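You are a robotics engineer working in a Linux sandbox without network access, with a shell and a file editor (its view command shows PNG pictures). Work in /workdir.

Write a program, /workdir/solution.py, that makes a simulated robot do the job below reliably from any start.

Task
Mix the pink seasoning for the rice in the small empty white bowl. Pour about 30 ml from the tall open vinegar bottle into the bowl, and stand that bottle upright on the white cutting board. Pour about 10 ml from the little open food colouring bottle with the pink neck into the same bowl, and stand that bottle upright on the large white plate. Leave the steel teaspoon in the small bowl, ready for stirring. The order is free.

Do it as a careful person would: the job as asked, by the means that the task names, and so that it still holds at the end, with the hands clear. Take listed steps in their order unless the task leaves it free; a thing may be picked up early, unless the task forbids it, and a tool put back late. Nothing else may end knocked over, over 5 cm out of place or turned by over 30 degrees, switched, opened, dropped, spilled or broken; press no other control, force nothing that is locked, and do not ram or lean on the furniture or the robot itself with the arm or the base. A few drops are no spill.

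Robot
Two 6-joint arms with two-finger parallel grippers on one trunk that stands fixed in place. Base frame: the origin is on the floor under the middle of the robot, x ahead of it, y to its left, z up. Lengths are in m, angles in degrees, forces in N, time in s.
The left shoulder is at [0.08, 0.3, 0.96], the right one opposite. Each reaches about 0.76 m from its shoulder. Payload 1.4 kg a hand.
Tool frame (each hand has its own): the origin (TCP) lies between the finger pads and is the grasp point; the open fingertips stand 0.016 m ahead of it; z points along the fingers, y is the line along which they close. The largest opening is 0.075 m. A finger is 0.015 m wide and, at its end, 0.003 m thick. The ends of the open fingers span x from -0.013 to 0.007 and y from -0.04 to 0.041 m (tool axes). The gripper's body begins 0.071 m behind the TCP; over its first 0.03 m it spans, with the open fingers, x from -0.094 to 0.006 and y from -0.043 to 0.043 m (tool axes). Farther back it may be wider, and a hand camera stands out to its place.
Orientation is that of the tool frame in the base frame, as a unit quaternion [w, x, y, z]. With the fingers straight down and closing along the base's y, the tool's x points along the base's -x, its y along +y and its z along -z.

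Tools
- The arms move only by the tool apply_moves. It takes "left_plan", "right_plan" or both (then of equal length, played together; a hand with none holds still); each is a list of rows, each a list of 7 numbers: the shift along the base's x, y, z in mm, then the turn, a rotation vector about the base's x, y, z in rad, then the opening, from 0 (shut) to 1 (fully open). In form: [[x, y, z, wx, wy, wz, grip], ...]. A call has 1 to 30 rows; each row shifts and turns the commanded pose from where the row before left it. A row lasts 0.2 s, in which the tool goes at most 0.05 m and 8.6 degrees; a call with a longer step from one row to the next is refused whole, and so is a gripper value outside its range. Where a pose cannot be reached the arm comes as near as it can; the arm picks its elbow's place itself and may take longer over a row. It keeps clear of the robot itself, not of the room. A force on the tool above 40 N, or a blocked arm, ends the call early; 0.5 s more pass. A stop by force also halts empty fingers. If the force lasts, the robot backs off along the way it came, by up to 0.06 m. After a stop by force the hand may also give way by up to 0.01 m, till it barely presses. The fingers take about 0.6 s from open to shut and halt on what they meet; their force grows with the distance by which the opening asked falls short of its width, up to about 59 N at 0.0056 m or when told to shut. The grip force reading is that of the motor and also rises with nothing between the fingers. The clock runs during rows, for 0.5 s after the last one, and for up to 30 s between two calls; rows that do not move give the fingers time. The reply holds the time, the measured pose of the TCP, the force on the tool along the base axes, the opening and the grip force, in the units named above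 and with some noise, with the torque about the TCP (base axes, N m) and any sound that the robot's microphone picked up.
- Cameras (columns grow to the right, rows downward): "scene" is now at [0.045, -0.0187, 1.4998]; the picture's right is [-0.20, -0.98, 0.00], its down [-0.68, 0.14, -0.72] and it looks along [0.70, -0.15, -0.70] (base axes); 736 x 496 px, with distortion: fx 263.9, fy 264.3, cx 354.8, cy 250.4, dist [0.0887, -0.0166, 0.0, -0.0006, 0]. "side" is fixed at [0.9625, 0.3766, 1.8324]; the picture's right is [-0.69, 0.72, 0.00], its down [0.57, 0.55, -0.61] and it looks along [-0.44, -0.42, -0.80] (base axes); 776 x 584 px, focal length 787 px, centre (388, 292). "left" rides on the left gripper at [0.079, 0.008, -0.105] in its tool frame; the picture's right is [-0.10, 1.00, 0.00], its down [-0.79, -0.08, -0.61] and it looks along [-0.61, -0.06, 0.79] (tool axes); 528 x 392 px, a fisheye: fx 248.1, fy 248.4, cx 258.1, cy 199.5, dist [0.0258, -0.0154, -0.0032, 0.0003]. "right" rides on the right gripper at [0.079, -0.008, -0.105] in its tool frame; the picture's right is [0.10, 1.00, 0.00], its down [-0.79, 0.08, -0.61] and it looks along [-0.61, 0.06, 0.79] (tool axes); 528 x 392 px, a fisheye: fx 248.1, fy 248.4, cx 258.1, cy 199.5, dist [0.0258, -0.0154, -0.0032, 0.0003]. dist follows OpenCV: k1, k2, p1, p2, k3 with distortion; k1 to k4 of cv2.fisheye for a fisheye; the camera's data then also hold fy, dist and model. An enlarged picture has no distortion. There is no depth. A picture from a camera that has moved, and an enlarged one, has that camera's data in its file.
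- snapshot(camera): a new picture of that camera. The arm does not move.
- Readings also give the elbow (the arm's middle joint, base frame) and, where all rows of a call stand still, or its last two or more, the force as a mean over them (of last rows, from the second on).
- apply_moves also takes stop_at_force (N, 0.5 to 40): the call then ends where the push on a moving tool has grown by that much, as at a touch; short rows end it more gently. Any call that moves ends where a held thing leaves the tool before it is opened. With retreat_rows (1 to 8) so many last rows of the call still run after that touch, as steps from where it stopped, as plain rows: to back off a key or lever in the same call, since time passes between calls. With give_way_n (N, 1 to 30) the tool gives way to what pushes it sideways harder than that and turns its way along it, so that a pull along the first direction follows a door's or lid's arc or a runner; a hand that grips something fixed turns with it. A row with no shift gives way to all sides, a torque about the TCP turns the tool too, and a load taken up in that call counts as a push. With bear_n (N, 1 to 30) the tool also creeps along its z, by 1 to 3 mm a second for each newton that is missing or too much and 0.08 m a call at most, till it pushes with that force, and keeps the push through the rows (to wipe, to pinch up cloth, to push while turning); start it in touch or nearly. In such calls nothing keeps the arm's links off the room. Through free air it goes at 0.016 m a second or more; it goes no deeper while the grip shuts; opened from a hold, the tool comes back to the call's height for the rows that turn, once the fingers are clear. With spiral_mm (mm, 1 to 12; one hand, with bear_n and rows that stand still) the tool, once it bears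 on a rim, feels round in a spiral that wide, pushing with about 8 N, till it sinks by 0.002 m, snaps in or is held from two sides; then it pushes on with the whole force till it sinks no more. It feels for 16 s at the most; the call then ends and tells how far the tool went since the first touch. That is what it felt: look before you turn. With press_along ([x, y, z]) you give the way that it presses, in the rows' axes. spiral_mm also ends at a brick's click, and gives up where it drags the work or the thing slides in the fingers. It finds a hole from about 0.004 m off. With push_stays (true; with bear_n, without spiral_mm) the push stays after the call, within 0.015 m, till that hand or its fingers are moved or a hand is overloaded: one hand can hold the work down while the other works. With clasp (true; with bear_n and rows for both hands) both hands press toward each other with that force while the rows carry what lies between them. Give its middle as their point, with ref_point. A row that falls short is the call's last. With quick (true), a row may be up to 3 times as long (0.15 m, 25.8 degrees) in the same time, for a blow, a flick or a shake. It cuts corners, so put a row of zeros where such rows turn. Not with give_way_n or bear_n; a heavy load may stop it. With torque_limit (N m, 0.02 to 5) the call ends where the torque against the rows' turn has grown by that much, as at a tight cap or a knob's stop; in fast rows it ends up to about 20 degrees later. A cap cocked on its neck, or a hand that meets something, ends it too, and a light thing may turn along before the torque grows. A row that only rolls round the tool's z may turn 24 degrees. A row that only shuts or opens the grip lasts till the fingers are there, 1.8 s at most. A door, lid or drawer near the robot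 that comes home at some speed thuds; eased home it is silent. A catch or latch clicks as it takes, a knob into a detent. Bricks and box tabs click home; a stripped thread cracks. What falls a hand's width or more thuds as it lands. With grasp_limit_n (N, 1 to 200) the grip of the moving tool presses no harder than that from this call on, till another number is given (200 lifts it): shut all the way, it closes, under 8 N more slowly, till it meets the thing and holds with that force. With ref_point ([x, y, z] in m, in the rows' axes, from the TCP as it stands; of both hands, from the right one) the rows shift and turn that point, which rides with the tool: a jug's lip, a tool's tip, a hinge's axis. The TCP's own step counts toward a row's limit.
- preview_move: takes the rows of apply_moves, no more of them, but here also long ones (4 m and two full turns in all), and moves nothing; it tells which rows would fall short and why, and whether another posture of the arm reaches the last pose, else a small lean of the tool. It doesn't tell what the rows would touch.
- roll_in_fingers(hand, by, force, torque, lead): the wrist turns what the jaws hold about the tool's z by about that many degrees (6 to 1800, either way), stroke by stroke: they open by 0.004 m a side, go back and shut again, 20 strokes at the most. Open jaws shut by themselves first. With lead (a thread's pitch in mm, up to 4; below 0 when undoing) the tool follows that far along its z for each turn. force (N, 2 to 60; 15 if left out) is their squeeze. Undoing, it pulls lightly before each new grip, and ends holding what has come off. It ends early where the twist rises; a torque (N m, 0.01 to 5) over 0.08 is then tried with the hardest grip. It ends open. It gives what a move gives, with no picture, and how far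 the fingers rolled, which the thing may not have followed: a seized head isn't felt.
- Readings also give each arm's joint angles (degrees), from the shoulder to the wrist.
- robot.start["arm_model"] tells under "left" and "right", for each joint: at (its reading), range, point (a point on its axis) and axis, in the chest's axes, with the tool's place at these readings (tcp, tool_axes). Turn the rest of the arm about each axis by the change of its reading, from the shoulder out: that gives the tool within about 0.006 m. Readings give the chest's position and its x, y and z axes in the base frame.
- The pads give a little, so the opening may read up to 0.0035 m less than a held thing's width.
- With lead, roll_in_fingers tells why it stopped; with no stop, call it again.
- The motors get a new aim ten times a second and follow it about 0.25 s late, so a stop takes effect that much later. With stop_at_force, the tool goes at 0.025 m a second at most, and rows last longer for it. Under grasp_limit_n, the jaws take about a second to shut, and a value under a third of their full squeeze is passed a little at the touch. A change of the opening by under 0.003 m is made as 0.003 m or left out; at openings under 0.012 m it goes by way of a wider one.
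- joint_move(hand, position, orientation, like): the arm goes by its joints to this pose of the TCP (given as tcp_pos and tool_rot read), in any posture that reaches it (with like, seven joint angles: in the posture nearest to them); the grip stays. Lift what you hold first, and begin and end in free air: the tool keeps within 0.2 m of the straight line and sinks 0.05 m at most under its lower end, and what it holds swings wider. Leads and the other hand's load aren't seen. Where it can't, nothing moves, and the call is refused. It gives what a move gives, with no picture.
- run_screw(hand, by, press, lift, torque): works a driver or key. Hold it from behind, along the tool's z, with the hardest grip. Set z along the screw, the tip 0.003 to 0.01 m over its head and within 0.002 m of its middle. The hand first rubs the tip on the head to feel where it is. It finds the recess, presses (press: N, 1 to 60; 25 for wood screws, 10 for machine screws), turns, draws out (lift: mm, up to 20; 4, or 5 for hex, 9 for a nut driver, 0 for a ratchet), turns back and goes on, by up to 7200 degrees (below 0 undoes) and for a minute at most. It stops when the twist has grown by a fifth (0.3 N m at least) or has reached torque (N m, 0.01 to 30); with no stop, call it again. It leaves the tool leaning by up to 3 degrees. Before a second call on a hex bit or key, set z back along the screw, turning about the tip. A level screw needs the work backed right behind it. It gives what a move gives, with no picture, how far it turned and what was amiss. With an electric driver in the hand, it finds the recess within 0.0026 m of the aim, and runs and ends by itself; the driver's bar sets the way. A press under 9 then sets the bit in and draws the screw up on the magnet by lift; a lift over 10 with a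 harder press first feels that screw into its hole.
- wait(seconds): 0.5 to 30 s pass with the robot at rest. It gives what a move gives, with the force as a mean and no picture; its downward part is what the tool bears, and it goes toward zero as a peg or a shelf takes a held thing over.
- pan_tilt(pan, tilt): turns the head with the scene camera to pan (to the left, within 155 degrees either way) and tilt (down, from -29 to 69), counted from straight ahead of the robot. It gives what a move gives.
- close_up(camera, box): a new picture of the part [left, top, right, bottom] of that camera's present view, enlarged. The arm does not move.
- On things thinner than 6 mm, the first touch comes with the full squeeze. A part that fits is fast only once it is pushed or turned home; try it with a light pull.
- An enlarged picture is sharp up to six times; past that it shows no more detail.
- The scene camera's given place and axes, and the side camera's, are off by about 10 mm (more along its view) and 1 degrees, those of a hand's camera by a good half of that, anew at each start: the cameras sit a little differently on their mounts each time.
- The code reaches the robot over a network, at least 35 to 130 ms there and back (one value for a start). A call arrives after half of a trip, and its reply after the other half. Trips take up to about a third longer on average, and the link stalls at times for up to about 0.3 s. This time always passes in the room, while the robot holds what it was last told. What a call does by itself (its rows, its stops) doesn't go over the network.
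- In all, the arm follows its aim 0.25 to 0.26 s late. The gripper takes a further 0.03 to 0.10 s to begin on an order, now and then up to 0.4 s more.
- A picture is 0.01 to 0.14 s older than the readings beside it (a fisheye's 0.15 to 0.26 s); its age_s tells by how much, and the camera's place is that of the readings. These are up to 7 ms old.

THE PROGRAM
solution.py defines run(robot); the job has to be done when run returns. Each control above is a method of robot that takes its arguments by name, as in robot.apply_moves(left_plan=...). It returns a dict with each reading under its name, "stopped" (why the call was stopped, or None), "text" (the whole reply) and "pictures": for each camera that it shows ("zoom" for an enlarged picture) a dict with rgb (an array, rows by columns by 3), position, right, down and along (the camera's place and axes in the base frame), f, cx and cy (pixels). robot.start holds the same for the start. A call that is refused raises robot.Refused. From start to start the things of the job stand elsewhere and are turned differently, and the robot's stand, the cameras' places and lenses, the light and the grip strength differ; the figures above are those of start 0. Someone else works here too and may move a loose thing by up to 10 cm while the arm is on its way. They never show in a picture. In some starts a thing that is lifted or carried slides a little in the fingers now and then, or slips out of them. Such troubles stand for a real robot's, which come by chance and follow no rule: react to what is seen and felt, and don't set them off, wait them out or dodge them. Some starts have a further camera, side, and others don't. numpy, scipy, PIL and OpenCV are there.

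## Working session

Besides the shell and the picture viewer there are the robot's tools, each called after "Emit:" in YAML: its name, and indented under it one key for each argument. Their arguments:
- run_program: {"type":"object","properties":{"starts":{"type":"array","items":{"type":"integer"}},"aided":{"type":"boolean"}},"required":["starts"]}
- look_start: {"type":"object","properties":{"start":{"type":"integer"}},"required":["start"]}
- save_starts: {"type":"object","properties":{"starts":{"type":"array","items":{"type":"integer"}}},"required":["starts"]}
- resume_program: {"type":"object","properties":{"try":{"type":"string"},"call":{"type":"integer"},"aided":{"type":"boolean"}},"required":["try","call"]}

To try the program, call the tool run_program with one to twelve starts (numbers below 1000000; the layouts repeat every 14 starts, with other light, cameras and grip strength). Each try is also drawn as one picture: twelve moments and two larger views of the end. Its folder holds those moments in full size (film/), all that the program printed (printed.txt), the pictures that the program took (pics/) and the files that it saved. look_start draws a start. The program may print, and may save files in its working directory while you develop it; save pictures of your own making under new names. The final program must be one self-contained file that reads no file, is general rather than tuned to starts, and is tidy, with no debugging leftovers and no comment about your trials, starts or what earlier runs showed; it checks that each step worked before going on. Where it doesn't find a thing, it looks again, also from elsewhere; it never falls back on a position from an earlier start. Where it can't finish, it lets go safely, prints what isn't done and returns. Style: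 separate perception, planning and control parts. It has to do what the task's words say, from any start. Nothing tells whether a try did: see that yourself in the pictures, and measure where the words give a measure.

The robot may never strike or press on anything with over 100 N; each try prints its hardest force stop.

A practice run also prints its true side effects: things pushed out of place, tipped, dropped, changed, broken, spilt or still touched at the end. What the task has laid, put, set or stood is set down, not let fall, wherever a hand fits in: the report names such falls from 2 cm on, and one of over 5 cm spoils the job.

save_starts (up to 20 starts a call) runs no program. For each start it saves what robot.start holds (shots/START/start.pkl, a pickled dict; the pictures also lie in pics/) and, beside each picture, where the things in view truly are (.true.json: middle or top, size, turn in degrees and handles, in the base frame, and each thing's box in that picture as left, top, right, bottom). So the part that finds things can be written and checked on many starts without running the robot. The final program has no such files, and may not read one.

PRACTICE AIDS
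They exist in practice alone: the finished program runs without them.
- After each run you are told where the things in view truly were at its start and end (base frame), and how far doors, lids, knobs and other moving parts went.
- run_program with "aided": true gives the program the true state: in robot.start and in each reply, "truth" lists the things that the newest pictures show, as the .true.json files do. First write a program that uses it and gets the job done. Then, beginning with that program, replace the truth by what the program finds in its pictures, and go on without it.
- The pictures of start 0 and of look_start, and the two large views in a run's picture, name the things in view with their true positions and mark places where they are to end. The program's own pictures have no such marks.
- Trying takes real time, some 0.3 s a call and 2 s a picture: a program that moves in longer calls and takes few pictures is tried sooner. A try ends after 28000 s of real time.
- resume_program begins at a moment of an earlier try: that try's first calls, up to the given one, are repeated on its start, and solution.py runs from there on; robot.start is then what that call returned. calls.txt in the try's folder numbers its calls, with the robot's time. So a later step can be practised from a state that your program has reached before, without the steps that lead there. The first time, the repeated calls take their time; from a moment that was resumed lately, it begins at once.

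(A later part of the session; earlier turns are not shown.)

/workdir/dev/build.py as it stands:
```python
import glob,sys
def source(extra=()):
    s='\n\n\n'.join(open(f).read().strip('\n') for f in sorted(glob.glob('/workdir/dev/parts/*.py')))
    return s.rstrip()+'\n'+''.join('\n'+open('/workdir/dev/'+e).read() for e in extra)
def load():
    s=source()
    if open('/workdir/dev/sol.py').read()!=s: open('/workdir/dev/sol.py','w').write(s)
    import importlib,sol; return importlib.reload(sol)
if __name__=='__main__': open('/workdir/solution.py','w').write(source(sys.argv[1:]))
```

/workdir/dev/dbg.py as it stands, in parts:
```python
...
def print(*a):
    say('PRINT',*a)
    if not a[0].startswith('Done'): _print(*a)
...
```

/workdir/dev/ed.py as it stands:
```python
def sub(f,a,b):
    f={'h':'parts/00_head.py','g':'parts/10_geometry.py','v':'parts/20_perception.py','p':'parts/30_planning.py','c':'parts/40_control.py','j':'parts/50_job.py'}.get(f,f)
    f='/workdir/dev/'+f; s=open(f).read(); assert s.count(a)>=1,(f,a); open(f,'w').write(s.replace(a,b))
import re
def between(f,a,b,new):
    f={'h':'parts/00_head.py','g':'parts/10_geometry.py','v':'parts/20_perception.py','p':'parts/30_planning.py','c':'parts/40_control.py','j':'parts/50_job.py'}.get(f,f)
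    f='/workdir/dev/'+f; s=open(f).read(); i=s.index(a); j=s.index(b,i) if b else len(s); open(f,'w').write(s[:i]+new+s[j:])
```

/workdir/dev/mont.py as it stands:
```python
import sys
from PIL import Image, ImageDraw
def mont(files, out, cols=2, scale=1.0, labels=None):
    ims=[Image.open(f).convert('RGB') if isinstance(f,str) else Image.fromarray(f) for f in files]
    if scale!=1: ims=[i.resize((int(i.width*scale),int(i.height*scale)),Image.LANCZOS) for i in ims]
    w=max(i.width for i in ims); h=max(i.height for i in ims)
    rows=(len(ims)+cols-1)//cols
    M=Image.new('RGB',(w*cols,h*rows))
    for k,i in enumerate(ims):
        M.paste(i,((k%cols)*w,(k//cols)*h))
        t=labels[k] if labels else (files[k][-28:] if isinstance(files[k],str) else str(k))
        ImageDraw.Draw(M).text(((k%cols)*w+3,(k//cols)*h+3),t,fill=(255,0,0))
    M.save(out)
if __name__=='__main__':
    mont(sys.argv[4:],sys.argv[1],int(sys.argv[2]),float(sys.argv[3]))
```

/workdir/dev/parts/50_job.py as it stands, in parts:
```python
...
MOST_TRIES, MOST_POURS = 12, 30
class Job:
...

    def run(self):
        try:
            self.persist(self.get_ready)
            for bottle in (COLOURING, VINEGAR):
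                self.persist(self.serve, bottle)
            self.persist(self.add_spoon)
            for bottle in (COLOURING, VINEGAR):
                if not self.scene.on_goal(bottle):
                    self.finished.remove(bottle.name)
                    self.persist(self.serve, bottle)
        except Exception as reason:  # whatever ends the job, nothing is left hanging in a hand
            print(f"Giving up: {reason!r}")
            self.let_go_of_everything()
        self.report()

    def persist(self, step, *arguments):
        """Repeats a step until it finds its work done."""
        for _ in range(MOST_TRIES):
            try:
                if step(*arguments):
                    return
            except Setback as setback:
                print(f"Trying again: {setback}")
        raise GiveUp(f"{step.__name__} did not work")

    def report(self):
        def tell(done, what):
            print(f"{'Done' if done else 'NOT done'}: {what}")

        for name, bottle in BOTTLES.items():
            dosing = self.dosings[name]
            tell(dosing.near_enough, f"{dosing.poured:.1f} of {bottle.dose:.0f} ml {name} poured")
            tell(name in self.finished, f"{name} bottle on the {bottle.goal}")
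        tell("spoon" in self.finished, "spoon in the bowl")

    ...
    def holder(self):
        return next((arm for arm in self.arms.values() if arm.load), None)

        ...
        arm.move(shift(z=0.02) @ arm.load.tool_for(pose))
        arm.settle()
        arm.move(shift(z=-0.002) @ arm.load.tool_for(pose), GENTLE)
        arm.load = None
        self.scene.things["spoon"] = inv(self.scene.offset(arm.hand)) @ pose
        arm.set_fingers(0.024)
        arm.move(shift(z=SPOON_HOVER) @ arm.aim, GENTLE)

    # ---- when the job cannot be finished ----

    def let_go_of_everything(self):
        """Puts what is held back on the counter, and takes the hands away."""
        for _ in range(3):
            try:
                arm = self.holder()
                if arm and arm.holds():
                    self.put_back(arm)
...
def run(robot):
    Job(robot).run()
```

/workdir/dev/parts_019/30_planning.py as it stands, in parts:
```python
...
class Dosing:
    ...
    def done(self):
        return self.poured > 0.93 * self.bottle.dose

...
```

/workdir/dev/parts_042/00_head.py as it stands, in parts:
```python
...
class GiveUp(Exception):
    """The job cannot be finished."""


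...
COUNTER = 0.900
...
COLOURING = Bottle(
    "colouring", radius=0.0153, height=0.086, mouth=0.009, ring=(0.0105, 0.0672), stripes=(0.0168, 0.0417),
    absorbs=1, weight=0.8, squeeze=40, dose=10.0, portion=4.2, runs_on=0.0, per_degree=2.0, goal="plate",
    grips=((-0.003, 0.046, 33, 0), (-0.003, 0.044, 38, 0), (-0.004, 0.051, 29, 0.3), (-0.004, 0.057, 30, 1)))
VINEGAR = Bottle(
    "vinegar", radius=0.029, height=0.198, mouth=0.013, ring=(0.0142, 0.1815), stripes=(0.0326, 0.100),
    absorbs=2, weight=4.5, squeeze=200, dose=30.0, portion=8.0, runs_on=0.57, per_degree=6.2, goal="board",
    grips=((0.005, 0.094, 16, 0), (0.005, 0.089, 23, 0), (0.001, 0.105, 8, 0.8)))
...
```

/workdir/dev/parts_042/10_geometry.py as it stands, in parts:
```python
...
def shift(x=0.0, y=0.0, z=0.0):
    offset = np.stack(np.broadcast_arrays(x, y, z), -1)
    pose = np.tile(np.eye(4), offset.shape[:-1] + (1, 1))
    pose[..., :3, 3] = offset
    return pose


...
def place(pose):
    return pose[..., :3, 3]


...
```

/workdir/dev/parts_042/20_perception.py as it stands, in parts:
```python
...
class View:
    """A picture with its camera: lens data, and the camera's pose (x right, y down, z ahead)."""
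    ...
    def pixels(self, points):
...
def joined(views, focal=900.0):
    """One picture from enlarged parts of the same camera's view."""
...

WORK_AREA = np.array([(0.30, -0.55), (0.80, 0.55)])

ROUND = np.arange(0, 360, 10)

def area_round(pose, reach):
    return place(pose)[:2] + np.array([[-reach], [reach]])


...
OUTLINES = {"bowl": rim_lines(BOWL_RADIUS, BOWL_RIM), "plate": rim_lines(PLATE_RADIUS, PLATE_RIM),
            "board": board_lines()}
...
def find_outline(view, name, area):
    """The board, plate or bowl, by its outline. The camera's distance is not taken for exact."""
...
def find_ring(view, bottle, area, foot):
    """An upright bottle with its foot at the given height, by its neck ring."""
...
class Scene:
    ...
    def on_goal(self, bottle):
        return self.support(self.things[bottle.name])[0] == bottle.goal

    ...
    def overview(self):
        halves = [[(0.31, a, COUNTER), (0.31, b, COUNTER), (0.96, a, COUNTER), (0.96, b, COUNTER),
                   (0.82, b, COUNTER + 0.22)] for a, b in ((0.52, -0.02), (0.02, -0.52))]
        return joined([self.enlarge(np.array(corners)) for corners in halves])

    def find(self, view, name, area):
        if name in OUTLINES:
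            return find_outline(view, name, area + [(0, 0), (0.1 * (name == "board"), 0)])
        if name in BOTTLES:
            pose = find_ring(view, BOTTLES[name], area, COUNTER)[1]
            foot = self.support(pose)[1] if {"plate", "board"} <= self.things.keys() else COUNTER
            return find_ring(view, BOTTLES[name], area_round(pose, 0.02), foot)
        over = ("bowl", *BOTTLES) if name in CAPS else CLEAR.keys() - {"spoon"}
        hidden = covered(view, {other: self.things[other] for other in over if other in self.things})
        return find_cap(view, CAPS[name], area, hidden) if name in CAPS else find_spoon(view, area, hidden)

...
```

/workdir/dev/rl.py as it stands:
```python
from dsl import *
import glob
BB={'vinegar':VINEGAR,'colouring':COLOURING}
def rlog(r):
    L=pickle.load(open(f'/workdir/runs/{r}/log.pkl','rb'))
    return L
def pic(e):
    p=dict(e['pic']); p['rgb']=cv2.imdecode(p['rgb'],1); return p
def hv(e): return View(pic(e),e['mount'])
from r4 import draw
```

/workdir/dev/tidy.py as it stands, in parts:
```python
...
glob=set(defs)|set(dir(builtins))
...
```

```bash
cd /workdir/dev; cat f3.py | head -30; cat ../runs/042_start252/pics/232_zoom.json; cat > h5.py <<'E'
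import sys,json,glob,cv2,numpy as np
sys.path.insert(0,'/workdir'); from solution import *
def pic(f):
    p=json.load(open(f[:-4]+'.json')); p['rgb']=cv2.imread(f)[...,::-1]; return p
if __name__=='__main__':
  d='../runs/042_start252/pics/'; ims=[]
  for a in (231,236,240,244,248):
    v=joined([View(pic(d+f'{k}_zoom.png')) for k in (a,a+1)])
    s,p=find_ring(v,VINEGAR,WORK_AREA,COUNTER); s2,p2=find_ring(v,VINEGAR,area_round(shift(.762,-.089),.04),COUNTER+.011)
    print(a,round(s,2),place(p).round(3),round(s2,2),place(p2).round(3))
    c=v.pixels(np.array([.762,-.089,1.03])).astype(int)
    ims.append(cv2.resize(v.rgb[max(c[1]-90,0):c[1]+110,c[0]-50:c[0]+50][...,::-1].astype(np.uint8),(300,600),interpolation=cv2.INTER_CUBIC))
  r=cv2.imread(d+'251_right.png'); cv2.imwrite('../view/a.png',np.hstack(ims+[cv2.resize(r,(808,600))]))
E
python3 h5.py
```

```text
from rl import *
from PIL import Image
def V_(pp):
    p=dict(pp[0]); p['rgb']=cv2.imdecode(p['rgb'],1); return View(p,pp[1])
def rec(r): return pickle.load(open(f'/workdir/runs/{r}/rec.pkl','rb'))
def wall(v,hold,r,z,phi): 
    pts=carry(hold,circle(r,z[:,None],phi)); return np.stack([v.sample(v.rgb[...,c],pts) for c in range(3)],-1)
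def down(hold,pose): return heading((pose@hold)[2,:3]*-1)
def sheet(tiles,n,out='../view/a.png'):
    tiles=[np.pad(t,((2,2),(2,2),(0,0))) for t in tiles]; tiles+=[tiles[0]*0]*(-len(tiles)%n)
    Image.fromarray(np.concatenate([np.concatenate(tiles[i:i+n],1) for i in range(0,len(tiles),n)],0)).save(out)
if __name__=='__main__':
  tiles=[]
  for r in sys.argv[1:]:
    R=rec(r)
    for B in BOTTLES: print(r,B,' '.join(f"{x['read']:.1f}:{x['pools'][0][3] or 0:.1f}/{x['pools'][1][3] or 0:.1f}" for x in R if x['B']==B))
    row=[]
    for x in R:
        if x['B']!='colouring': continue
        col=[]
        for t,hold,pose,views in x['hand']:
            z=np.arange(.040,.072,.0002); u=np.ascontiguousarray(wall(V_(views[0]),hold,.0139,z,down(hold,pose)+np.arange(-75,76,1.5)).astype(np.uint8))
            u[::25,::8]=(0,255,0); cv2.putText(u,f"{t} {x['pools'][1][3] or 0:.1f}",(2,154),0,.4,(0,0,255),1); col.append(u)
        if len(col)==2: row.append(np.concatenate(col))
    tiles+=row[:15]+[row[0]*0]*(15-len(row))
  sheet(tiles,15)
{"position": [0.0429, -0.0001, 1.4937], "right": [-0.0013, -1.0, 0.0], "down": [-0.7433, 0.0009, -0.669], "along": [0.669, -0.0008, -0.7433], "f": 658.2, "cx": 103.3, "cy": 280.2, "age_s": 0.028}231 0.23 [ 0.656 -0.083  0.9  ] 0.59 [ 0.799 -0.1    0.911]
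236 0.21 [ 0.699 -0.089  0.9  ] 0.29 [ 0.8   -0.103  0.911]
240 0.22 [ 0.693 -0.092  0.9  ] 0.57 [ 0.798 -0.098  0.911]
244 0.21 [ 0.697 -0.091  0.9  ] 0.57 [ 0.795 -0.101  0.911]
248 0.22 [ 0.697 -0.091  0.9  ] 0.59 [ 0.8   -0.101  0.911]
```

View /workdir/view/a.png

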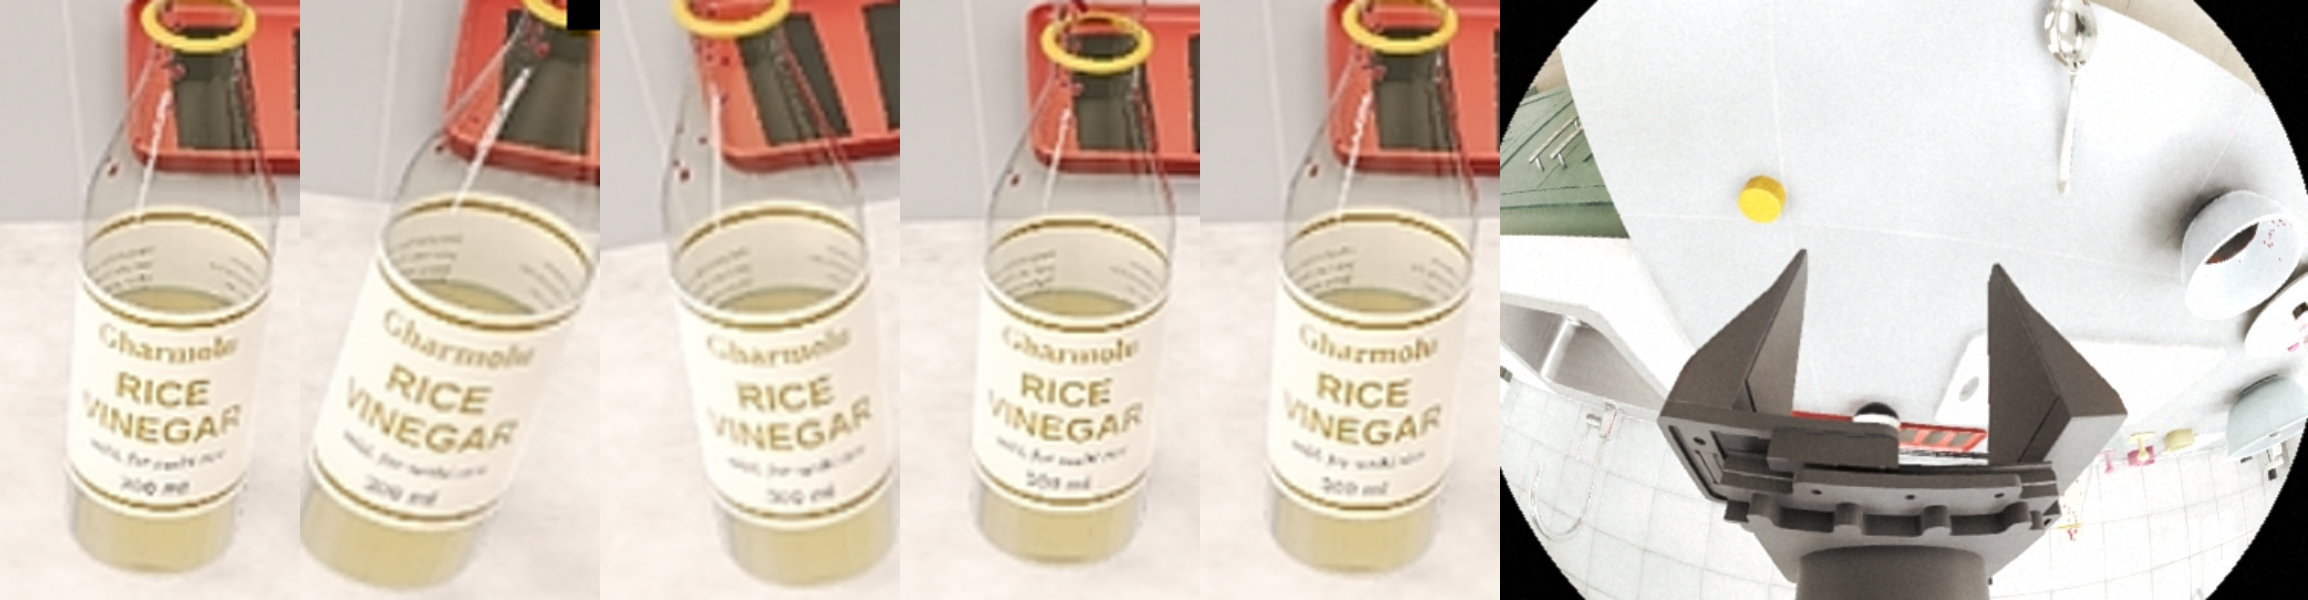

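```bash
cd /workdir/dev; cat > ed_d.py <<'E'
from ed import *
sub('v','''WORK_AREA = np.array([(0.30, -0.55), (0.80, 0.55)])

''','''WORK_AREA = np.array([(0.30, -0.55), (0.80, 0.55)])
FARTHER = {"board": 0.1, "vinegar": 0.12}  # how far behind that area a thing may seem to be
''')
sub('v','''(0.82, b, COUNTER + 0.22)]''','''(0.90, b, COUNTER + 0.21)]''')
sub('v','''        if name in OUTLINES:
            return find_outline(view, name, area + [(0, 0), (0.1 * (name == "board"), 0)])
''','''        area = area + [(0, 0), (FARTHER.get(name, 0), 0)]
        if name in OUTLINES:
            return find_outline(view, name, area)
''')
between('j','    def run(self):','    def report(self):','''    def run(self):
        if self.persist(self.get_ready):
            for bottle in (COLOURING, VINEGAR):
                self.persist(self.serve, bottle)
            if not self.holder():
                self.persist(self.add_spoon)
            for bottle in (COLOURING, VINEGAR):
                if bottle.name in self.finished and not self.scene.on_goal(bottle):
                    self.finished.remove(bottle.name)
                    self.persist(self.serve, bottle)
        self.report()

    def persist(self, step, *arguments):
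        """Repeats a step until it finds its work done. Tells whether it did."""
        for _ in range(MOST_TRIES):
            try:
                if step(*arguments):
                    return True
            except Setback as setback:
                print(f"Trying again: {setback}")
            except Exception as reason:  # whatever ends the step, nothing is left hanging in a hand
                print(f"Cannot go on: {reason!r}")
                break
        print(f"Giving up on the step {step.__name__}")
        self.let_go_of_everything()
        return False

''')
sub('h','"""The job cannot be finished."""','"""A step cannot be finished."""')
sub('j','# ---- when the job cannot be finished ----','# ---- when a step cannot be finished ----')
E
python3 ed_d.py; python3 build.py; python3 tidy.py | head -3; cat > h6.py <<'E'
from h5 import *
import os,re
# first and later overviews of plain runs: ring score and place, and the best score away from the true ring
for d in sorted(glob.glob('../runs/042_*')):
    fs=sorted(glob.glob(d+'/pics/*_zoom.json')); ks=[int(os.path.basename(f)[:3]) for f in fs]
    big=[k for k,f in zip(ks,fs) if 560<json.load(open(f))['f']<760 and json.load(open(f))['position'][2]>1.4]
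    pairs=[k for k in big if k+1 in big and k-1 not in big]; out=[]
    for a in (pairs[0],pairs[-1]):
        v=joined([View(pic(d+f'/pics/{k:03d}_zoom.png')) for k in (a,a+1)])
        s,p=find_ring(v,VINEGAR,WORK_AREA+[(0,0),(.12,0)],COUNTER)
        x=place(p)[0]; s2,_=find_ring(v,VINEGAR,np.array([(max(.8,x+.04),-.55),(.92,.55)]),COUNTER)
        out.append(f'{s:.2f} {place(p)[:2].round(3)} other {s2:.2f}')
    print(d[-3:],*out,sep=' | ')
E
python3 h6.py
```

```text
1901 lines; long: []
trailing [] triple blank []
unused []
249 | 0.94 [ 0.58 -0.28] other 0.15 | 0.82 [0.741 0.009] other 0.14
250 | 0.96 [ 0.552 -0.152] other 0.09 | 0.71 [ 0.773 -0.122] other 0.09
251 | 0.75 [ 0.38  -0.255] other 0.06 | 0.82 [0.752 0.071] other 0.05
252 | 0.91 [ 0.656 -0.247] other 0.15 | 0.56 [ 0.82  -0.104] other 0.10
253 | 0.95 [ 0.512 -0.279] other 0.06 | 0.74 [ 0.709 -0.181] other 0.07
254 | 0.94 [ 0.584 -0.238] other 0.08 | 0.64 [ 0.754 -0.078] other 0.09
255 | 0.88 [ 0.518 -0.309] other 0.05 | 0.55 [ 0.696 -0.128] other 0.05
256 | 0.87 [ 0.707 -0.328] other 0.06 | 0.59 [ 0.777 -0.146] other 0.06
257 | 0.97 [ 0.443 -0.274] other 0.07 | 0.87 [0.76  0.081] other 0.07
258 | 0.93 [ 0.59  -0.194] other 0.07 | 0.65 [ 0.738 -0.08 ] other 0.08
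259 | 0.84 [ 0.682 -0.263] other 0.09 | 0.84 [0.754 0.077] other 0.08
260 | 0.94 [ 0.428 -0.184] other 0.04 | 0.83 [0.702 0.107] other 0.04
```

```bash
cd /workdir; wc -l solution.py; python3 -c "import ast;ast.parse(open('solution.py').read())"; ls runs | tail -5; cd dev; python3 tidy.py
```

```text
1901 solution.py
042_start256
042_start257
042_start258
042_start259
042_start260
1901 lines; long: []
trailing [] triple blank []
unused []
[]
[(1528, 'print(f"Trying again: {setback}")'), (1530, 'print(f"Cannot go on: {reason!r}")'), (1532, 'print(f"Giving up on the step {step.__name__}")'), (1538, 'print(f"{\'Done\' if done else \'NOT done\'}: {what}")'), (1889, 'print(f"While letting go: {trouble!r}")')]
```

Emit:
run_program:
  starts: [261,262,263,264,265,266,267,268,269,270,271,272]

```text
start 261: the program ran to its end; ended at 437 s after 266 calls; force stops 0; side effects: none; picture: runs/043_start261/film.png
truly, at the start (base frame, m): rice vinegar bottle middle [0.558, -0.1, 0.999], turned 16.0 degrees; small rice bowl middle [0.519, 0.055, 0.93], turned 121.0 degrees; board top [0.765, 0.03, 0.911], turned -88.0 degrees; food colouring bottle middle [0.391, 0.064, 0.943], turned -163.0 degrees; serving plate top [0.52, 0.27, 0.906], turned -90.0 degrees; teaspoon middle [0.418, -0.108, 0.907], turned 81.0 degrees; serving plate middle [0.52, 0.27, 0.91], turned -90.0 degrees; vinegar cap middle [0.5, -0.35, 0.908], turned -90.0 degrees; right unit drawer middle [0.577, -0.25, 0.78], slid to 0.0 (shut 0.0, open 0.475); colouring cap middle [0.6, 0.38, 0.908], turned -90.0 degrees; right middle cupboard door middle [0.379, 0.226, 0.51], turned to 0.0 degrees (shut 0.0, open 108.0)
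truly, at the end (base frame, m): rice vinegar bottle middle [0.705, -0.052, 1.01], turned -14.0 degrees; small rice bowl middle [0.519, 0.055, 0.93], turned 121.0 degrees; board top [0.765, 0.03, 0.911], turned -88.0 degrees; food colouring bottle middle [0.519, 0.267, 0.949], turned -155.0 degrees; serving plate top [0.52, 0.27, 0.906], turned -90.0 degrees; teaspoon middle [0.527, 0.09, 0.949], turned -121.0 degrees
truly, parts that move: right unit drawer slides from 0 (shut) to 475 (open) mm: 0 at the start, 0 to 0 on the way, 0 at the end; right middle cupboard door turns from 0 (shut) to 108 (open) degrees: 0 at the start, 0 to 0 on the way, 0 at the end
Trying again: the spoon is not where it was
Done: 10.8 of 10 ml colouring poured
Done: colouring bottle on the plate
Done: 28.8 of 30 ml vinegar poured
Done: vinegar bottle on the board
Done: spoon in the bowl

start 262: the program ran to its end; ended at 426 s after 274 calls; force stops 0; side effects: none; picture: runs/043_start262/film.png
truly, at the start (base frame, m): rice vinegar bottle middle [0.528, -0.256, 0.999], turned -111.0 degrees; small rice bowl middle [0.6, -0.107, 0.93], turned 179.0 degrees; board top [0.815, -0.02, 0.911], turned -88.0 degrees; food colouring bottle middle [0.512, 0.001, 0.943], turned 116.0 degrees; serving plate top [0.464, 0.208, 0.906], turned -1.0 degrees; teaspoon middle [0.441, -0.05, 0.907], turned 101.0 degrees; serving plate middle [0.464, 0.208, 0.91], turned -1.0 degrees; vinegar cap middle [0.55, -0.4, 0.908], turned -90.0 degrees; right unit drawer middle [0.627, -0.3, 0.78], slid to 0.0 (shut 0.0, open 0.475); colouring cap middle [0.65, 0.33, 0.908], turned -90.0 degrees; right middle cupboard door middle [0.429, 0.176, 0.51], turned to 0.0 degrees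 (shut 0.0, open 108.0)
truly, at the end (base frame, m): rice vinegar bottle middle [0.752, 0.103, 1.01], turned -66.0 degrees; small rice bowl middle [0.6, -0.107, 0.93], turned 179.0 degrees; board top [0.815, -0.02, 0.911], turned -88.0 degrees; food colouring bottle middle [0.453, 0.203, 0.949], turned 154.0 degrees; serving plate top [0.464, 0.208, 0.906], turned -1.0 degrees; teaspoon middle [0.643, -0.11, 0.953], turned 165.0 degrees
truly, parts that move: right unit drawer slides from 0 (shut) to 475 (open) mm: 0 at the start, 0 to 0 on the way, 0 at the end; right middle cupboard door turns from 0 (shut) to 108 (open) degrees: 0 at the start, 0 to 0 on the way, 0 at the end; lunch box catch turns from 0 (shut) to 100 (open) degrees: 0 at the start, 0 to 0 on the way, 0 at the end
Done: 10.3 of 10 ml colouring poured
Done: colouring bottle on the plate
Done: 31.0 of 30 ml vinegar poured
Done: vinegar bottle on the board
Done: spoon in the bowl

start 263: the program ran to its end; ended at 404 s after 250 calls; force stops 0; side effects: none; picture: runs/043_start263/film.png
truly, at the start (base frame, m): rice vinegar bottle middle [0.574, -0.292, 0.999], turned 67.0 degrees; small rice bowl middle [0.528, 0.059, 0.93], turned 39.0 degrees; board top [0.765, 0.08, 0.911], turned -88.0 degrees; food colouring bottle middle [0.383, 0.19, 0.943], turned -17.0 degrees; serving plate top [0.52, 0.32, 0.906], turned -90.0 degrees; teaspoon middle [0.39, 0.041, 0.907], turned 111.0 degrees; vinegar cap middle [0.5, -0.3, 0.908], turned -90.0 degrees; serving plate middle [0.52, 0.32, 0.91], turned -90.0 degrees; right unit drawer middle [0.577, -0.2, 0.78], slid to 0.0 (shut 0.0, open 0.475); colouring cap middle [0.6, 0.43, 0.908], turned -90.0 degrees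; right middle cupboard door middle [0.379, 0.276, 0.51], turned to 0.0 degrees (shut 0.0, open 108.0)
truly, at the end (base frame, m): rice vinegar bottle middle [0.695, -0.049, 1.01], turned 101.0 degrees; small rice bowl middle [0.532, 0.07, 0.93], turned 42.0 degrees; board top [0.765, 0.08, 0.911], turned -88.0 degrees; food colouring bottle middle [0.531, 0.319, 0.949], turned -15.0 degrees; serving plate top [0.52, 0.32, 0.906], turned -90.0 degrees; teaspoon middle [0.554, 0.046, 0.949], turned 138.0 degrees
truly, parts that move: right unit drawer slides from 0 (shut) to 475 (open) mm: 0 at the start, 0 to 0 on the way, 0 at the end; right middle cupboard door turns from 0 (shut) to 108 (open) degrees: 0 at the start, 0 to 0 on the way, 0 at the end; lunch box catch turns from 0 (shut) to 100 (open) degrees: 0 at the start, 0 to 0 on the way, 0 at the end; lunch box lid turns from 0 (shut) to 105 (open) degrees: -0 at the start, -0 to -0 on the way, -0 at the end
Trying again: the bowl is not seen where it was
Done: 9.0 of 10 ml colouring poured
Done: colouring bottle on the plate
Done: 33.1 of 30 ml vinegar poured
Done: vinegar bottle on the board
Done: spoon in the bowl

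start 264: the program ran to its end; ended at 413 s after 265 calls; force stops 0; side effects: none; picture: runs/043_start264/film.png
truly, at the start (base frame, m): rice vinegar bottle middle [0.55, -0.15, 0.999], turned 102.0 degrees; small rice bowl middle [0.595, -0.03, 0.93], turned 105.0 degrees; board top [0.815, -0.02, 0.911], turned -88.0 degrees; food colouring bottle middle [0.473, 0.054, 0.943], turned 7.0 degrees; serving plate top [0.487, 0.229, 0.906], turned -104.0 degrees; teaspoon middle [0.409, -0.114, 0.907], turned 89.0 degrees; serving plate middle [0.487, 0.229, 0.91], turned -104.0 degrees; vinegar cap middle [0.55, -0.4, 0.908], turned -90.0 degrees; right unit drawer middle [0.627, -0.3, 0.78], slid to 0.0 (shut 0.0, open 0.475); colouring cap middle [0.65, 0.33, 0.908], turned -90.0 degrees; right middle cupboard door middle [0.429, 0.176, 0.51], turned to 0.0 degrees (shut 0.0, open 108.0)
truly, at the end (base frame, m): rice vinegar bottle middle [0.749, -0.114, 1.01], turned 80.0 degrees; small rice bowl middle [0.595, -0.03, 0.93], turned 105.0 degrees; board top [0.815, -0.02, 0.911], turned -89.0 degrees; food colouring bottle middle [0.492, 0.234, 0.949], turned 29.0 degrees; serving plate top [0.487, 0.229, 0.906], turned -104.0 degrees; teaspoon middle [0.603, -0.069, 0.951], turned 90.0 degrees
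truly, parts that move: right unit drawer slides from 0 (shut) to 475 (open) mm: 0 at the start, 0 to 0 on the way, 0 at the end; right middle cupboard door turns from 0 (shut) to 108 (open) degrees: 0 at the start, 0 to 0 on the way, 0 at the end
Trying again: the spoon is not quite where it was expected
Done: 8.9 of 10 ml colouring poured
Done: colouring bottle on the plate
Done: 29.6 of 30 ml vinegar poured
Done: vinegar bottle on the board
Done: spoon in the bowl

start 265: the program ran to its end; ended at 486 s after 296 calls; force stops 0; side effects: none; picture: runs/043_start265/film.png
truly, at the start (base frame, m): rice vinegar bottle middle [0.384, -0.239, 0.999], turned 55.0 degrees; small rice bowl middle [0.527, -0.084, 0.93], turned -21.0 degrees; board top [0.765, 0.03, 0.911], turned -88.0 degrees; food colouring bottle middle [0.574, 0.077, 0.943], turned 134.0 degrees; serving plate top [0.52, 0.27, 0.906], turned -90.0 degrees; teaspoon middle [0.392, -0.083, 0.907], turned 90.0 degrees; vinegar cap middle [0.5, -0.35, 0.908], turned -90.0 degrees; serving plate middle [0.52, 0.27, 0.91], turned -90.0 degrees; colouring cap middle [0.6, 0.38, 0.908], turned -90.0 degrees; right unit drawer middle [0.577, -0.25, 0.78], slid to 0.0 (shut 0.0, open 0.475); right middle cupboard door middle [0.379, 0.226, 0.51], turned to 0.0 degrees (shut 0.0, open 108.0)
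truly, at the end (base frame, m): rice vinegar bottle middle [0.682, 0.079, 1.01], turned 93.0 degrees; small rice bowl middle [0.527, -0.084, 0.93], turned -21.0 degrees; board top [0.765, 0.03, 0.911], turned -89.0 degrees; food colouring bottle middle [0.521, 0.26, 0.949], turned 130.0 degrees; serving plate top [0.52, 0.27, 0.906], turned -90.0 degrees; teaspoon middle [0.512, -0.057, 0.949], turned -60.0 degrees
truly, parts that move: right unit drawer slides from 0 (shut) to 475 (open) mm: 0 at the start, 0 to 0 on the way, 0 at the end; right middle cupboard door turns from 0 (shut) to 108 (open) degrees: 0 at the start, 0 to 0 on the way, 0 at the end
Done: 10.4 of 10 ml colouring poured
Done: colouring bottle on the plate
Done: 33.6 of 30 ml vinegar poured
Done: vinegar bottle on the board
Done: spoon in the bowl

start 266: the program ran to its end; ended at 408 s after 257 calls; force stops 0; side effects: none; picture: runs/043_start266/film.png
truly, at the start (base frame, m): rice vinegar bottle middle [0.629, -0.229, 0.999], turned -92.0 degrees; small rice bowl middle [0.502, -0.042, 0.93], turned 126.0 degrees; board top [0.815, -0.02, 0.911], turned -88.0 degrees; food colouring bottle middle [0.62, -0.039, 0.943], turned -17.0 degrees; serving plate top [0.57, 0.22, 0.906], turned -90.0 degrees; teaspoon middle [0.452, -0.214, 0.907], turned -162.0 degrees; vinegar cap middle [0.55, -0.4, 0.908], turned -90.0 degrees; serving plate middle [0.57, 0.22, 0.91], turned -90.0 degrees; right unit drawer middle [0.627, -0.3, 0.78], slid to 0.0 (shut 0.0, open 0.475); colouring cap middle [0.65, 0.33, 0.908], turned -90.0 degrees; right middle cupboard door middle [0.429, 0.176, 0.51], turned to 0.0 degrees (shut 0.0, open 108.0)
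truly, at the end (base frame, m): rice vinegar bottle middle [0.754, -0.095, 1.01], turned -98.0 degrees; small rice bowl middle [0.502, -0.042, 0.93], turned 126.0 degrees; board top [0.815, -0.02, 0.911], turned -88.0 degrees; food colouring bottle middle [0.571, 0.219, 0.949], turned 12.0 degrees; serving plate top [0.57, 0.22, 0.906], turned -90.0 degrees; teaspoon middle [0.533, -0.019, 0.951], turned -149.0 degrees; vinegar cap middle [0.55, -0.4, 0.908], turned -90.0 degrees
truly, parts that move: right unit drawer slides from 0 (shut) to 475 (open) mm: 0 at the start, 0 to 0 on the way, 0 at the end; right middle cupboard door turns from 0 (shut) to 108 (open) degrees: 0 at the start, 0 to 0 on the way, 0 at the end; lunch box catch turns from 0 (shut) to 100 (open) degrees: 0 at the start, 0 to 0 on the way, 0 at the end
Done: 9.1 of 10 ml colouring poured
Done: colouring bottle on the plate
Done: 27.6 of 30 ml vinegar poured
Done: vinegar bottle on the board
Done: spoon in the bowl

start 267: the program ran to its end; ended at 409 s after 245 calls; force stops 0; side effects: none; picture: runs/043_start267/film.png
truly, at the start (base frame, m): rice vinegar bottle middle [0.526, -0.28, 0.999], turned 117.0 degrees; small rice bowl middle [0.552, -0.116, 0.93], turned 173.0 degrees; board top [0.765, -0.07, 0.911], turned -88.0 degrees; food colouring bottle middle [0.42, 0.016, 0.943], turned 169.0 degrees; serving plate top [0.435, 0.205, 0.906], turned 89.0 degrees; teaspoon middle [0.379, -0.257, 0.907], turned 92.0 degrees; serving plate middle [0.435, 0.205, 0.91], turned 89.0 degrees; vinegar cap middle [0.5, -0.45, 0.908], turned -90.0 degrees; right unit drawer middle [0.577, -0.35, 0.78], slid to 0.0 (shut 0.0, open 0.475); colouring cap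 middle [0.6, 0.28, 0.908], turned -90.0 degrees; left middle cupboard door middle [0.379, 0.574, 0.51], turned to 0.0 degrees (shut 0.0, open 108.0)
truly, at the end (base frame, m): rice vinegar bottle middle [0.723, -0.17, 1.01], turned 102.0 degrees; small rice bowl middle [0.552, -0.116, 0.93], turned 173.0 degrees; board top [0.765, -0.07, 0.911], turned -89.0 degrees; food colouring bottle middle [0.439, 0.212, 0.949], turned 178.0 degrees; serving plate top [0.435, 0.205, 0.906], turned 89.0 degrees; teaspoon middle [0.591, -0.109, 0.951], turned -176.0 degrees; vinegar cap middle [0.5, -0.45, 0.908], turned -90.0 degrees
truly, parts that move: right unit drawer slides from 0 (shut) to 475 (open) mm: 0 at the start, 0 to 0 on the way, 0 at the end; left middle cupboard door turns from 0 (shut) to 108 (open) degrees: 0 at the start, 0 to 0 on the way, 0 at the end; lunch box catch turns from 0 (shut) to 100 (open) degrees: 0 at the start, 0 to 0 on the way, 0 at the end
Done: 10.9 of 10 ml colouring poured
Done: colouring bottle on the plate
Done: 32.5 of 30 ml vinegar poured
Done: vinegar bottle on the board
Done: spoon in the bowl

start 268: the program ran to its end; ended at 400 s after 246 calls; force stops 0; side effects: none; picture: runs/043_start268/film.png
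truly, at the start (base frame, m): rice vinegar bottle middle [0.568, -0.224, 0.999], turned -75.0 degrees; small rice bowl middle [0.529, -0.008, 0.93], turned -125.0 degrees; board top [0.765, 0.03, 0.911], turned -88.0 degrees; food colouring bottle middle [0.482, 0.126, 0.943], turned 71.0 degrees; serving plate top [0.52, 0.27, 0.906], turned -90.0 degrees; teaspoon middle [0.372, 0.066, 0.907], turned -75.0 degrees; serving plate middle [0.52, 0.27, 0.91], turned -90.0 degrees; vinegar cap middle [0.5, -0.35, 0.908], turned -90.0 degrees; right unit drawer middle [0.577, -0.25, 0.78], slid to 0.0 (shut 0.0, open 0.475); colouring cap middle [0.6, 0.38, 0.908], turned -90.0 degrees; right middle cupboard door middle [0.379, 0.226, 0.51], turned to 0.0 degrees (shut 0.0, open 108.0)
truly, at the end (base frame, m): rice vinegar bottle middle [0.72, -0.07, 1.01], turned -59.0 degrees; small rice bowl middle [0.529, -0.008, 0.93], turned -125.0 degrees; board top [0.765, 0.03, 0.911], turned -88.0 degrees; food colouring bottle middle [0.529, 0.265, 0.949], turned 107.0 degrees; serving plate top [0.52, 0.27, 0.906], turned -90.0 degrees; teaspoon middle [0.554, 0.024, 0.951], turned -132.0 degrees
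truly, parts that move: right unit drawer slides from 0 (shut) to 475 (open) mm: 0 at the start, 0 to 0 on the way, 0 at the end; right middle cupboard door turns from 0 (shut) to 108 (open) degrees: 0 at the start, 0 to 0 on the way, 0 at the end; lunch box catch turns from 0 (shut) to 100 (open) degrees: 0 at the start, 0 to 0 on the way, 0 at the end; lunch box lid turns from 0 (shut) to 105 (open) degrees: -0 at the start, -0 to -0 on the way, -0 at the end
Done: 9.4 of 10 ml colouring poured
Done: colouring bottle on the plate
Done: 33.8 of 30 ml vinegar poured
Done: vinegar bottle on the board
Done: spoon in the bowl

start 269: the program ran to its end; ended at 416 s after 250 calls; force stops 0; side effects: none; picture: runs/043_start269/film.png
truly, at the start (base frame, m): rice vinegar bottle middle [0.547, -0.33, 0.999], turned -12.0 degrees; small rice bowl middle [0.524, -0.128, 0.93], turned 158.0 degrees; board top [0.765, -0.02, 0.911], turned -88.0 degrees; food colouring bottle middle [0.546, 0.04, 0.943], turned -7.0 degrees; serving plate top [0.445, 0.232, 0.906], turned 112.0 degrees; teaspoon middle [0.418, -0.164, 0.907], turned -89.0 degrees; serving plate middle [0.445, 0.232, 0.91], turned 112.0 degrees; vinegar cap middle [0.5, -0.4, 0.908], turned -90.0 degrees; right unit drawer middle [0.577, -0.3, 0.78], slid to 0.0 (shut 0.0, open 0.475); colouring cap middle [0.6, 0.33, 0.908], turned -90.0 degrees; right middle cupboard door middle [0.379, 0.176, 0.51], turned to 0.0 degrees (shut 0.0, open 108.0)
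truly, at the end (base frame, m): rice vinegar bottle middle [0.718, -0.13, 1.01], turned 24.0 degrees; small rice bowl middle [0.524, -0.128, 0.93], turned 158.0 degrees; board top [0.765, -0.02, 0.911], turned -89.0 degrees; food colouring bottle middle [0.444, 0.223, 0.949], turned 23.0 degrees; serving plate top [0.445, 0.232, 0.906], turned 112.0 degrees; teaspoon middle [0.561, -0.13, 0.95], turned -167.0 degrees; vinegar cap middle [0.5, -0.4, 0.908], turned -90.0 degrees
truly, parts that move: right unit drawer slides from 0 (shut) to 475 (open) mm: 0 at the start, 0 to 0 on the way, 0 at the end; right middle cupboard door turns from 0 (shut) to 108 (open) degrees: 0 at the start, 0 to 0 on the way, 0 at the end; lunch box catch turns from 0 (shut) to 100 (open) degrees: 0 at the start, 0 to 0 on the way, 0 at the end
Done: 9.3 of 10 ml colouring poured
Done: colouring bottle on the plate
Done: 29.2 of 30 ml vinegar poured
Done: vinegar bottle on the board
Done: spoon in the bowl

start 270: the program ran to its end; ended at 379 s after 236 calls; force stops 0; side effects: none; picture: runs/043_start270/film.png
truly, at the start (base frame, m): rice vinegar bottle middle [0.692, -0.32, 0.999], turned 90.0 degrees; small rice bowl middle [0.57, -0.035, 0.93], turned 4.0 degrees; board top [0.815, -0.02, 0.911], turned -88.0 degrees; food colouring bottle middle [0.425, 0.054, 0.943], turned 75.0 degrees; serving plate top [0.487, 0.273, 0.906], turned -20.0 degrees; teaspoon middle [0.507, -0.195, 0.907], turned -1.0 degrees; serving plate middle [0.487, 0.273, 0.91], turned -20.0 degrees; vinegar cap middle [0.55, -0.4, 0.908], turned -90.0 degrees; right unit drawer middle [0.627, -0.3, 0.78], slid to 0.0 (shut 0.0, open 0.475); colouring cap middle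 [0.65, 0.33, 0.908], turned -90.0 degrees; right middle cupboard door middle [0.429, 0.176, 0.51], turned to 0.0 degrees (shut 0.0, open 108.0)
truly, at the end (base frame, m): rice vinegar bottle middle [0.756, -0.125, 1.01], turned 114.0 degrees; small rice bowl middle [0.57, -0.035, 0.93], turned 4.0 degrees; board top [0.815, -0.02, 0.911], turned -89.0 degrees; food colouring bottle middle [0.498, 0.274, 0.949], turned 105.0 degrees; serving plate top [0.487, 0.273, 0.906], turned -20.0 degrees; teaspoon middle [0.542, -0.005, 0.952], turned -37.0 degrees
truly, parts that move: right unit drawer slides from 0 (shut) to 475 (open) mm: 0 at the start, 0 to 0 on the way, 0 at the end; right middle cupboard door turns from 0 (shut) to 108 (open) degrees: 0 at the start, 0 to 0 on the way, 0 at the end; lunch box catch turns from 0 (shut) to 100 (open) degrees: 0 at the start, 0 to 0 on the way, 0 at the end; lunch box lid turns from 0 (shut) to 105 (open) degrees: -0 at the start, -0 to -0 on the way, -0 at the end
Done: 10.0 of 10 ml colouring poured
Done: colouring bottle on the plate
Done: 31.2 of 30 ml vinegar poured
Done: vinegar bottle on the board
Done: spoon in the bowl

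start 271: the program ran to its end; ended at 686 s after 425 calls; force stops 0; side effects: none; picture: runs/043_start271/film.png
truly, at the start (base frame, m): rice vinegar bottle middle [0.44, -0.271, 0.999], turned 11.0 degrees; small rice bowl middle [0.537, -0.008, 0.93], turned -87.0 degrees; board top [0.765, 0.03, 0.911], turned -88.0 degrees; food colouring bottle middle [0.579, 0.129, 0.943], turned 61.0 degrees; serving plate top [0.52, 0.27, 0.906], turned -90.0 degrees; teaspoon middle [0.393, -0.082, 0.907], turned -143.0 degrees; vinegar cap middle [0.5, -0.35, 0.908], turned -90.0 degrees; serving plate middle [0.52, 0.27, 0.91], turned -90.0 degrees; colouring cap middle [0.6, 0.38, 0.908], turned -90.0 degrees; right unit drawer middle [0.577, -0.25, 0.78], slid to 0.0 (shut 0.0, open 0.475); right middle cupboard door middle [0.379, 0.226, 0.51], turned to 0.0 degrees (shut 0.0, open 108.0)
truly, at the end (base frame, m): rice vinegar bottle middle [0.699, 0.078, 1.01], turned 57.0 degrees; small rice bowl middle [0.537, -0.008, 0.93], turned -87.0 degrees; board top [0.765, 0.03, 0.911], turned -89.0 degrees; food colouring bottle middle [0.525, 0.265, 0.949], turned 68.0 degrees; serving plate top [0.52, 0.27, 0.906], turned -90.0 degrees; teaspoon middle [0.574, 0.012, 0.952], turned -149.0 degrees
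truly, parts that move: right unit drawer slides from 0 (shut) to 475 (open) mm: 0 at the start, 0 to 0 on the way, 0 at the end; right middle cupboard door turns from 0 (shut) to 108 (open) degrees: 0 at the start, 0 to 0 on the way, 0 at the end
Trying again: the right arm has stopped in row 6 (right hand): the held thing left the tool; the commanded pose is now the measured one
Trying again: the left arm has stopped in row 2 (left hand): the arm was blocked; the commanded pose is now the measured one
Trying again: the left arm has stopped in row 2 (left hand): the arm was blocked; the commanded pose is now the measured one
Done: 10.3 of 10 ml colouring poured
Done: colouring bottle on the plate
Done: 33.8 of 30 ml vinegar poured
Done: vinegar bottle on the board
Done: spoon in the bowl

start 272: the program ran to its end; ended at 396 s after 245 calls; force stops 0; side effects: none; picture: runs/043_start272/film.png
truly, at the start (base frame, m): rice vinegar bottle middle [0.582, -0.207, 0.999], turned -82.0 degrees; small rice bowl middle [0.521, -0.063, 0.93], turned 21.0 degrees; board top [0.765, 0.03, 0.911], turned -88.0 degrees; food colouring bottle middle [0.563, 0.077, 0.943], turned -152.0 degrees; serving plate top [0.428, 0.366, 0.906], turned 75.0 degrees; teaspoon middle [0.385, 0.074, 0.907], turned 97.0 degrees; vinegar cap middle [0.5, -0.35, 0.908], turned -90.0 degrees; serving plate middle [0.428, 0.366, 0.91], turned 75.0 degrees; right unit drawer middle [0.577, -0.25, 0.78], slid to 0.0 (shut 0.0, open 0.475); colouring cap middle [0.6, 0.38, 0.908], turned -90.0 degrees
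truly, at the end (base frame, m): rice vinegar bottle middle [0.705, -0.082, 1.01], turned -66.0 degrees; small rice bowl middle [0.521, -0.063, 0.93], turned 21.0 degrees; board top [0.765, 0.03, 0.911], turned -89.0 degrees; food colouring bottle middle [0.441, 0.35, 0.949], turned -107.0 degrees; serving plate top [0.428, 0.366, 0.906], turned 75.0 degrees; teaspoon middle [0.549, -0.085, 0.95], turned 143.0 degrees; serving plate middle [0.428, 0.366, 0.91], turned 75.0 degrees; vinegar cap middle [0.5, -0.35, 0.908], turned -90.0 degrees
truly, parts that move: right unit drawer slides from 0 (shut) to 475 (open) mm: 0 at the start, 0 to 0 on the way, 0 at the end; lunch box catch turns from 0 (shut) to 100 (open) degrees: 0 at the start, 0 to 0 on the way, 0 at the end; lunch box lid turns from 0 (shut) to 105 (open) degrees: -0 at the start, -0 to -0 on the way, -0 at the end; right middle cupboard door turns from 0 (shut) to 108 (open) degrees: 0 at the start, 0 to 0 on the way, 0 at the end
Done: 10.0 of 10 ml colouring poured
Done: colouring bottle on the plate
Done: 32.6 of 30 ml vinegar poured
Done: vinegar bottle on the board
Done: spoon in the bowl
```

```bash
cd /workdir/dev; cat d9.py; ls ../runs/043_start271 ../runs/043_start271/film; grep -n -i -E "block|left the tool" ../runs/043_start271/calls.txt | cut -c1-300; wc -l ../runs/043_start271/calls.txt; head -c 1500 ../runs/043_start271/calls.txt
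```

```text
import glob,sys
from mont import mont
R=sorted(glob.glob(f'/workdir/runs/{sys.argv[1]}_*'))
mont([sorted(glob.glob(r+'/pics/*.png'))[-1] for r in R],'../view/a.png',4,.45,[r[-3:] for r in R])
../runs/043_start271:
calls.txt
film
film.png
pics
printed.txt
solution.py

../runs/043_start271/film:
00_0s.png
01_23s.png
02_55s.png
03_86s.png
04_117s.png
05_156s.png
06_219s.png
07_280s.png
08_352s.png
09_438s.png
10_609s.png
11_686s.png
425 ../runs/043_start271/calls.txt
1 2.0 s apply_moves
2 6.0 s apply_moves
3 7.9 s apply_moves
4 12.0 s apply_moves
5 12.0 s snapshot
6 12.8 s apply_moves
7 13.8 s apply_moves
8 14.8 s wait
9 14.9 s close_up
10 16.2 s apply_moves
11 17.3 s wait
12 17.4 s close_up
13 17.4 s snapshot
14 18.2 s apply_moves
15 19.2 s apply_moves
16 20.2 s wait
17 20.3 s close_up
18 21.8 s apply_moves
19 22.9 s wait
20 22.9 s close_up
21 24.0 s pan_tilt
22 24.1 s snapshot
23 24.1 s close_up
24 24.2 s close_up
25 29.1 s close_up
26 29.3 s close_up
27 31.4 s apply_moves
28 35.9 s apply_moves
29 36.7 s apply_moves
30 37.6 s apply_moves
31 37.7 s close_up
32 39.3 s apply_moves
33 40.3 s apply_moves
34 40.4 s close_up
35 42.7 s apply_moves
36 42.7 s close_up
37 46.0 s apply_moves
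38 46.1 s close_up
39 47.5 s apply_moves
40 49.3 s apply_moves
41 50.4 s wait
42 51.7 s apply_moves
43 53.8 s apply_moves
44 54.8 s apply_moves
45 55.7 s apply_moves
46 55.8 s close_up
47 56.2 s close_up
48 62.7 s apply_moves
49 62.7 s close_up
50 65.7 s apply_moves
51 67.3 s apply_moves
52 67.3 s close_up
53 71.9 s apply_moves
54 74.3 s apply_moves
55 74.4 s close_up
56 74.5 s close_up
57 79.0 s apply_moves
58 81.4 s apply_moves
59 81.4 s close_up
60 81.5 s close_up
61 86.1 s apply_moves
62 88.7 s apply_moves
63 88.7 s close_up
64 88.8 s close_up
65 93.6 s apply_moves
66 96.2 s apply_moves
67 96.2 s close_up
68 96.3 s close_up
69 101.3 s apply_moves
70 103.9 s apply_moves
71 104.0 s close_up
72 104.0 s close_up
73 109.0 s apply_moves
74 111.8 s apply_moves
75 
```

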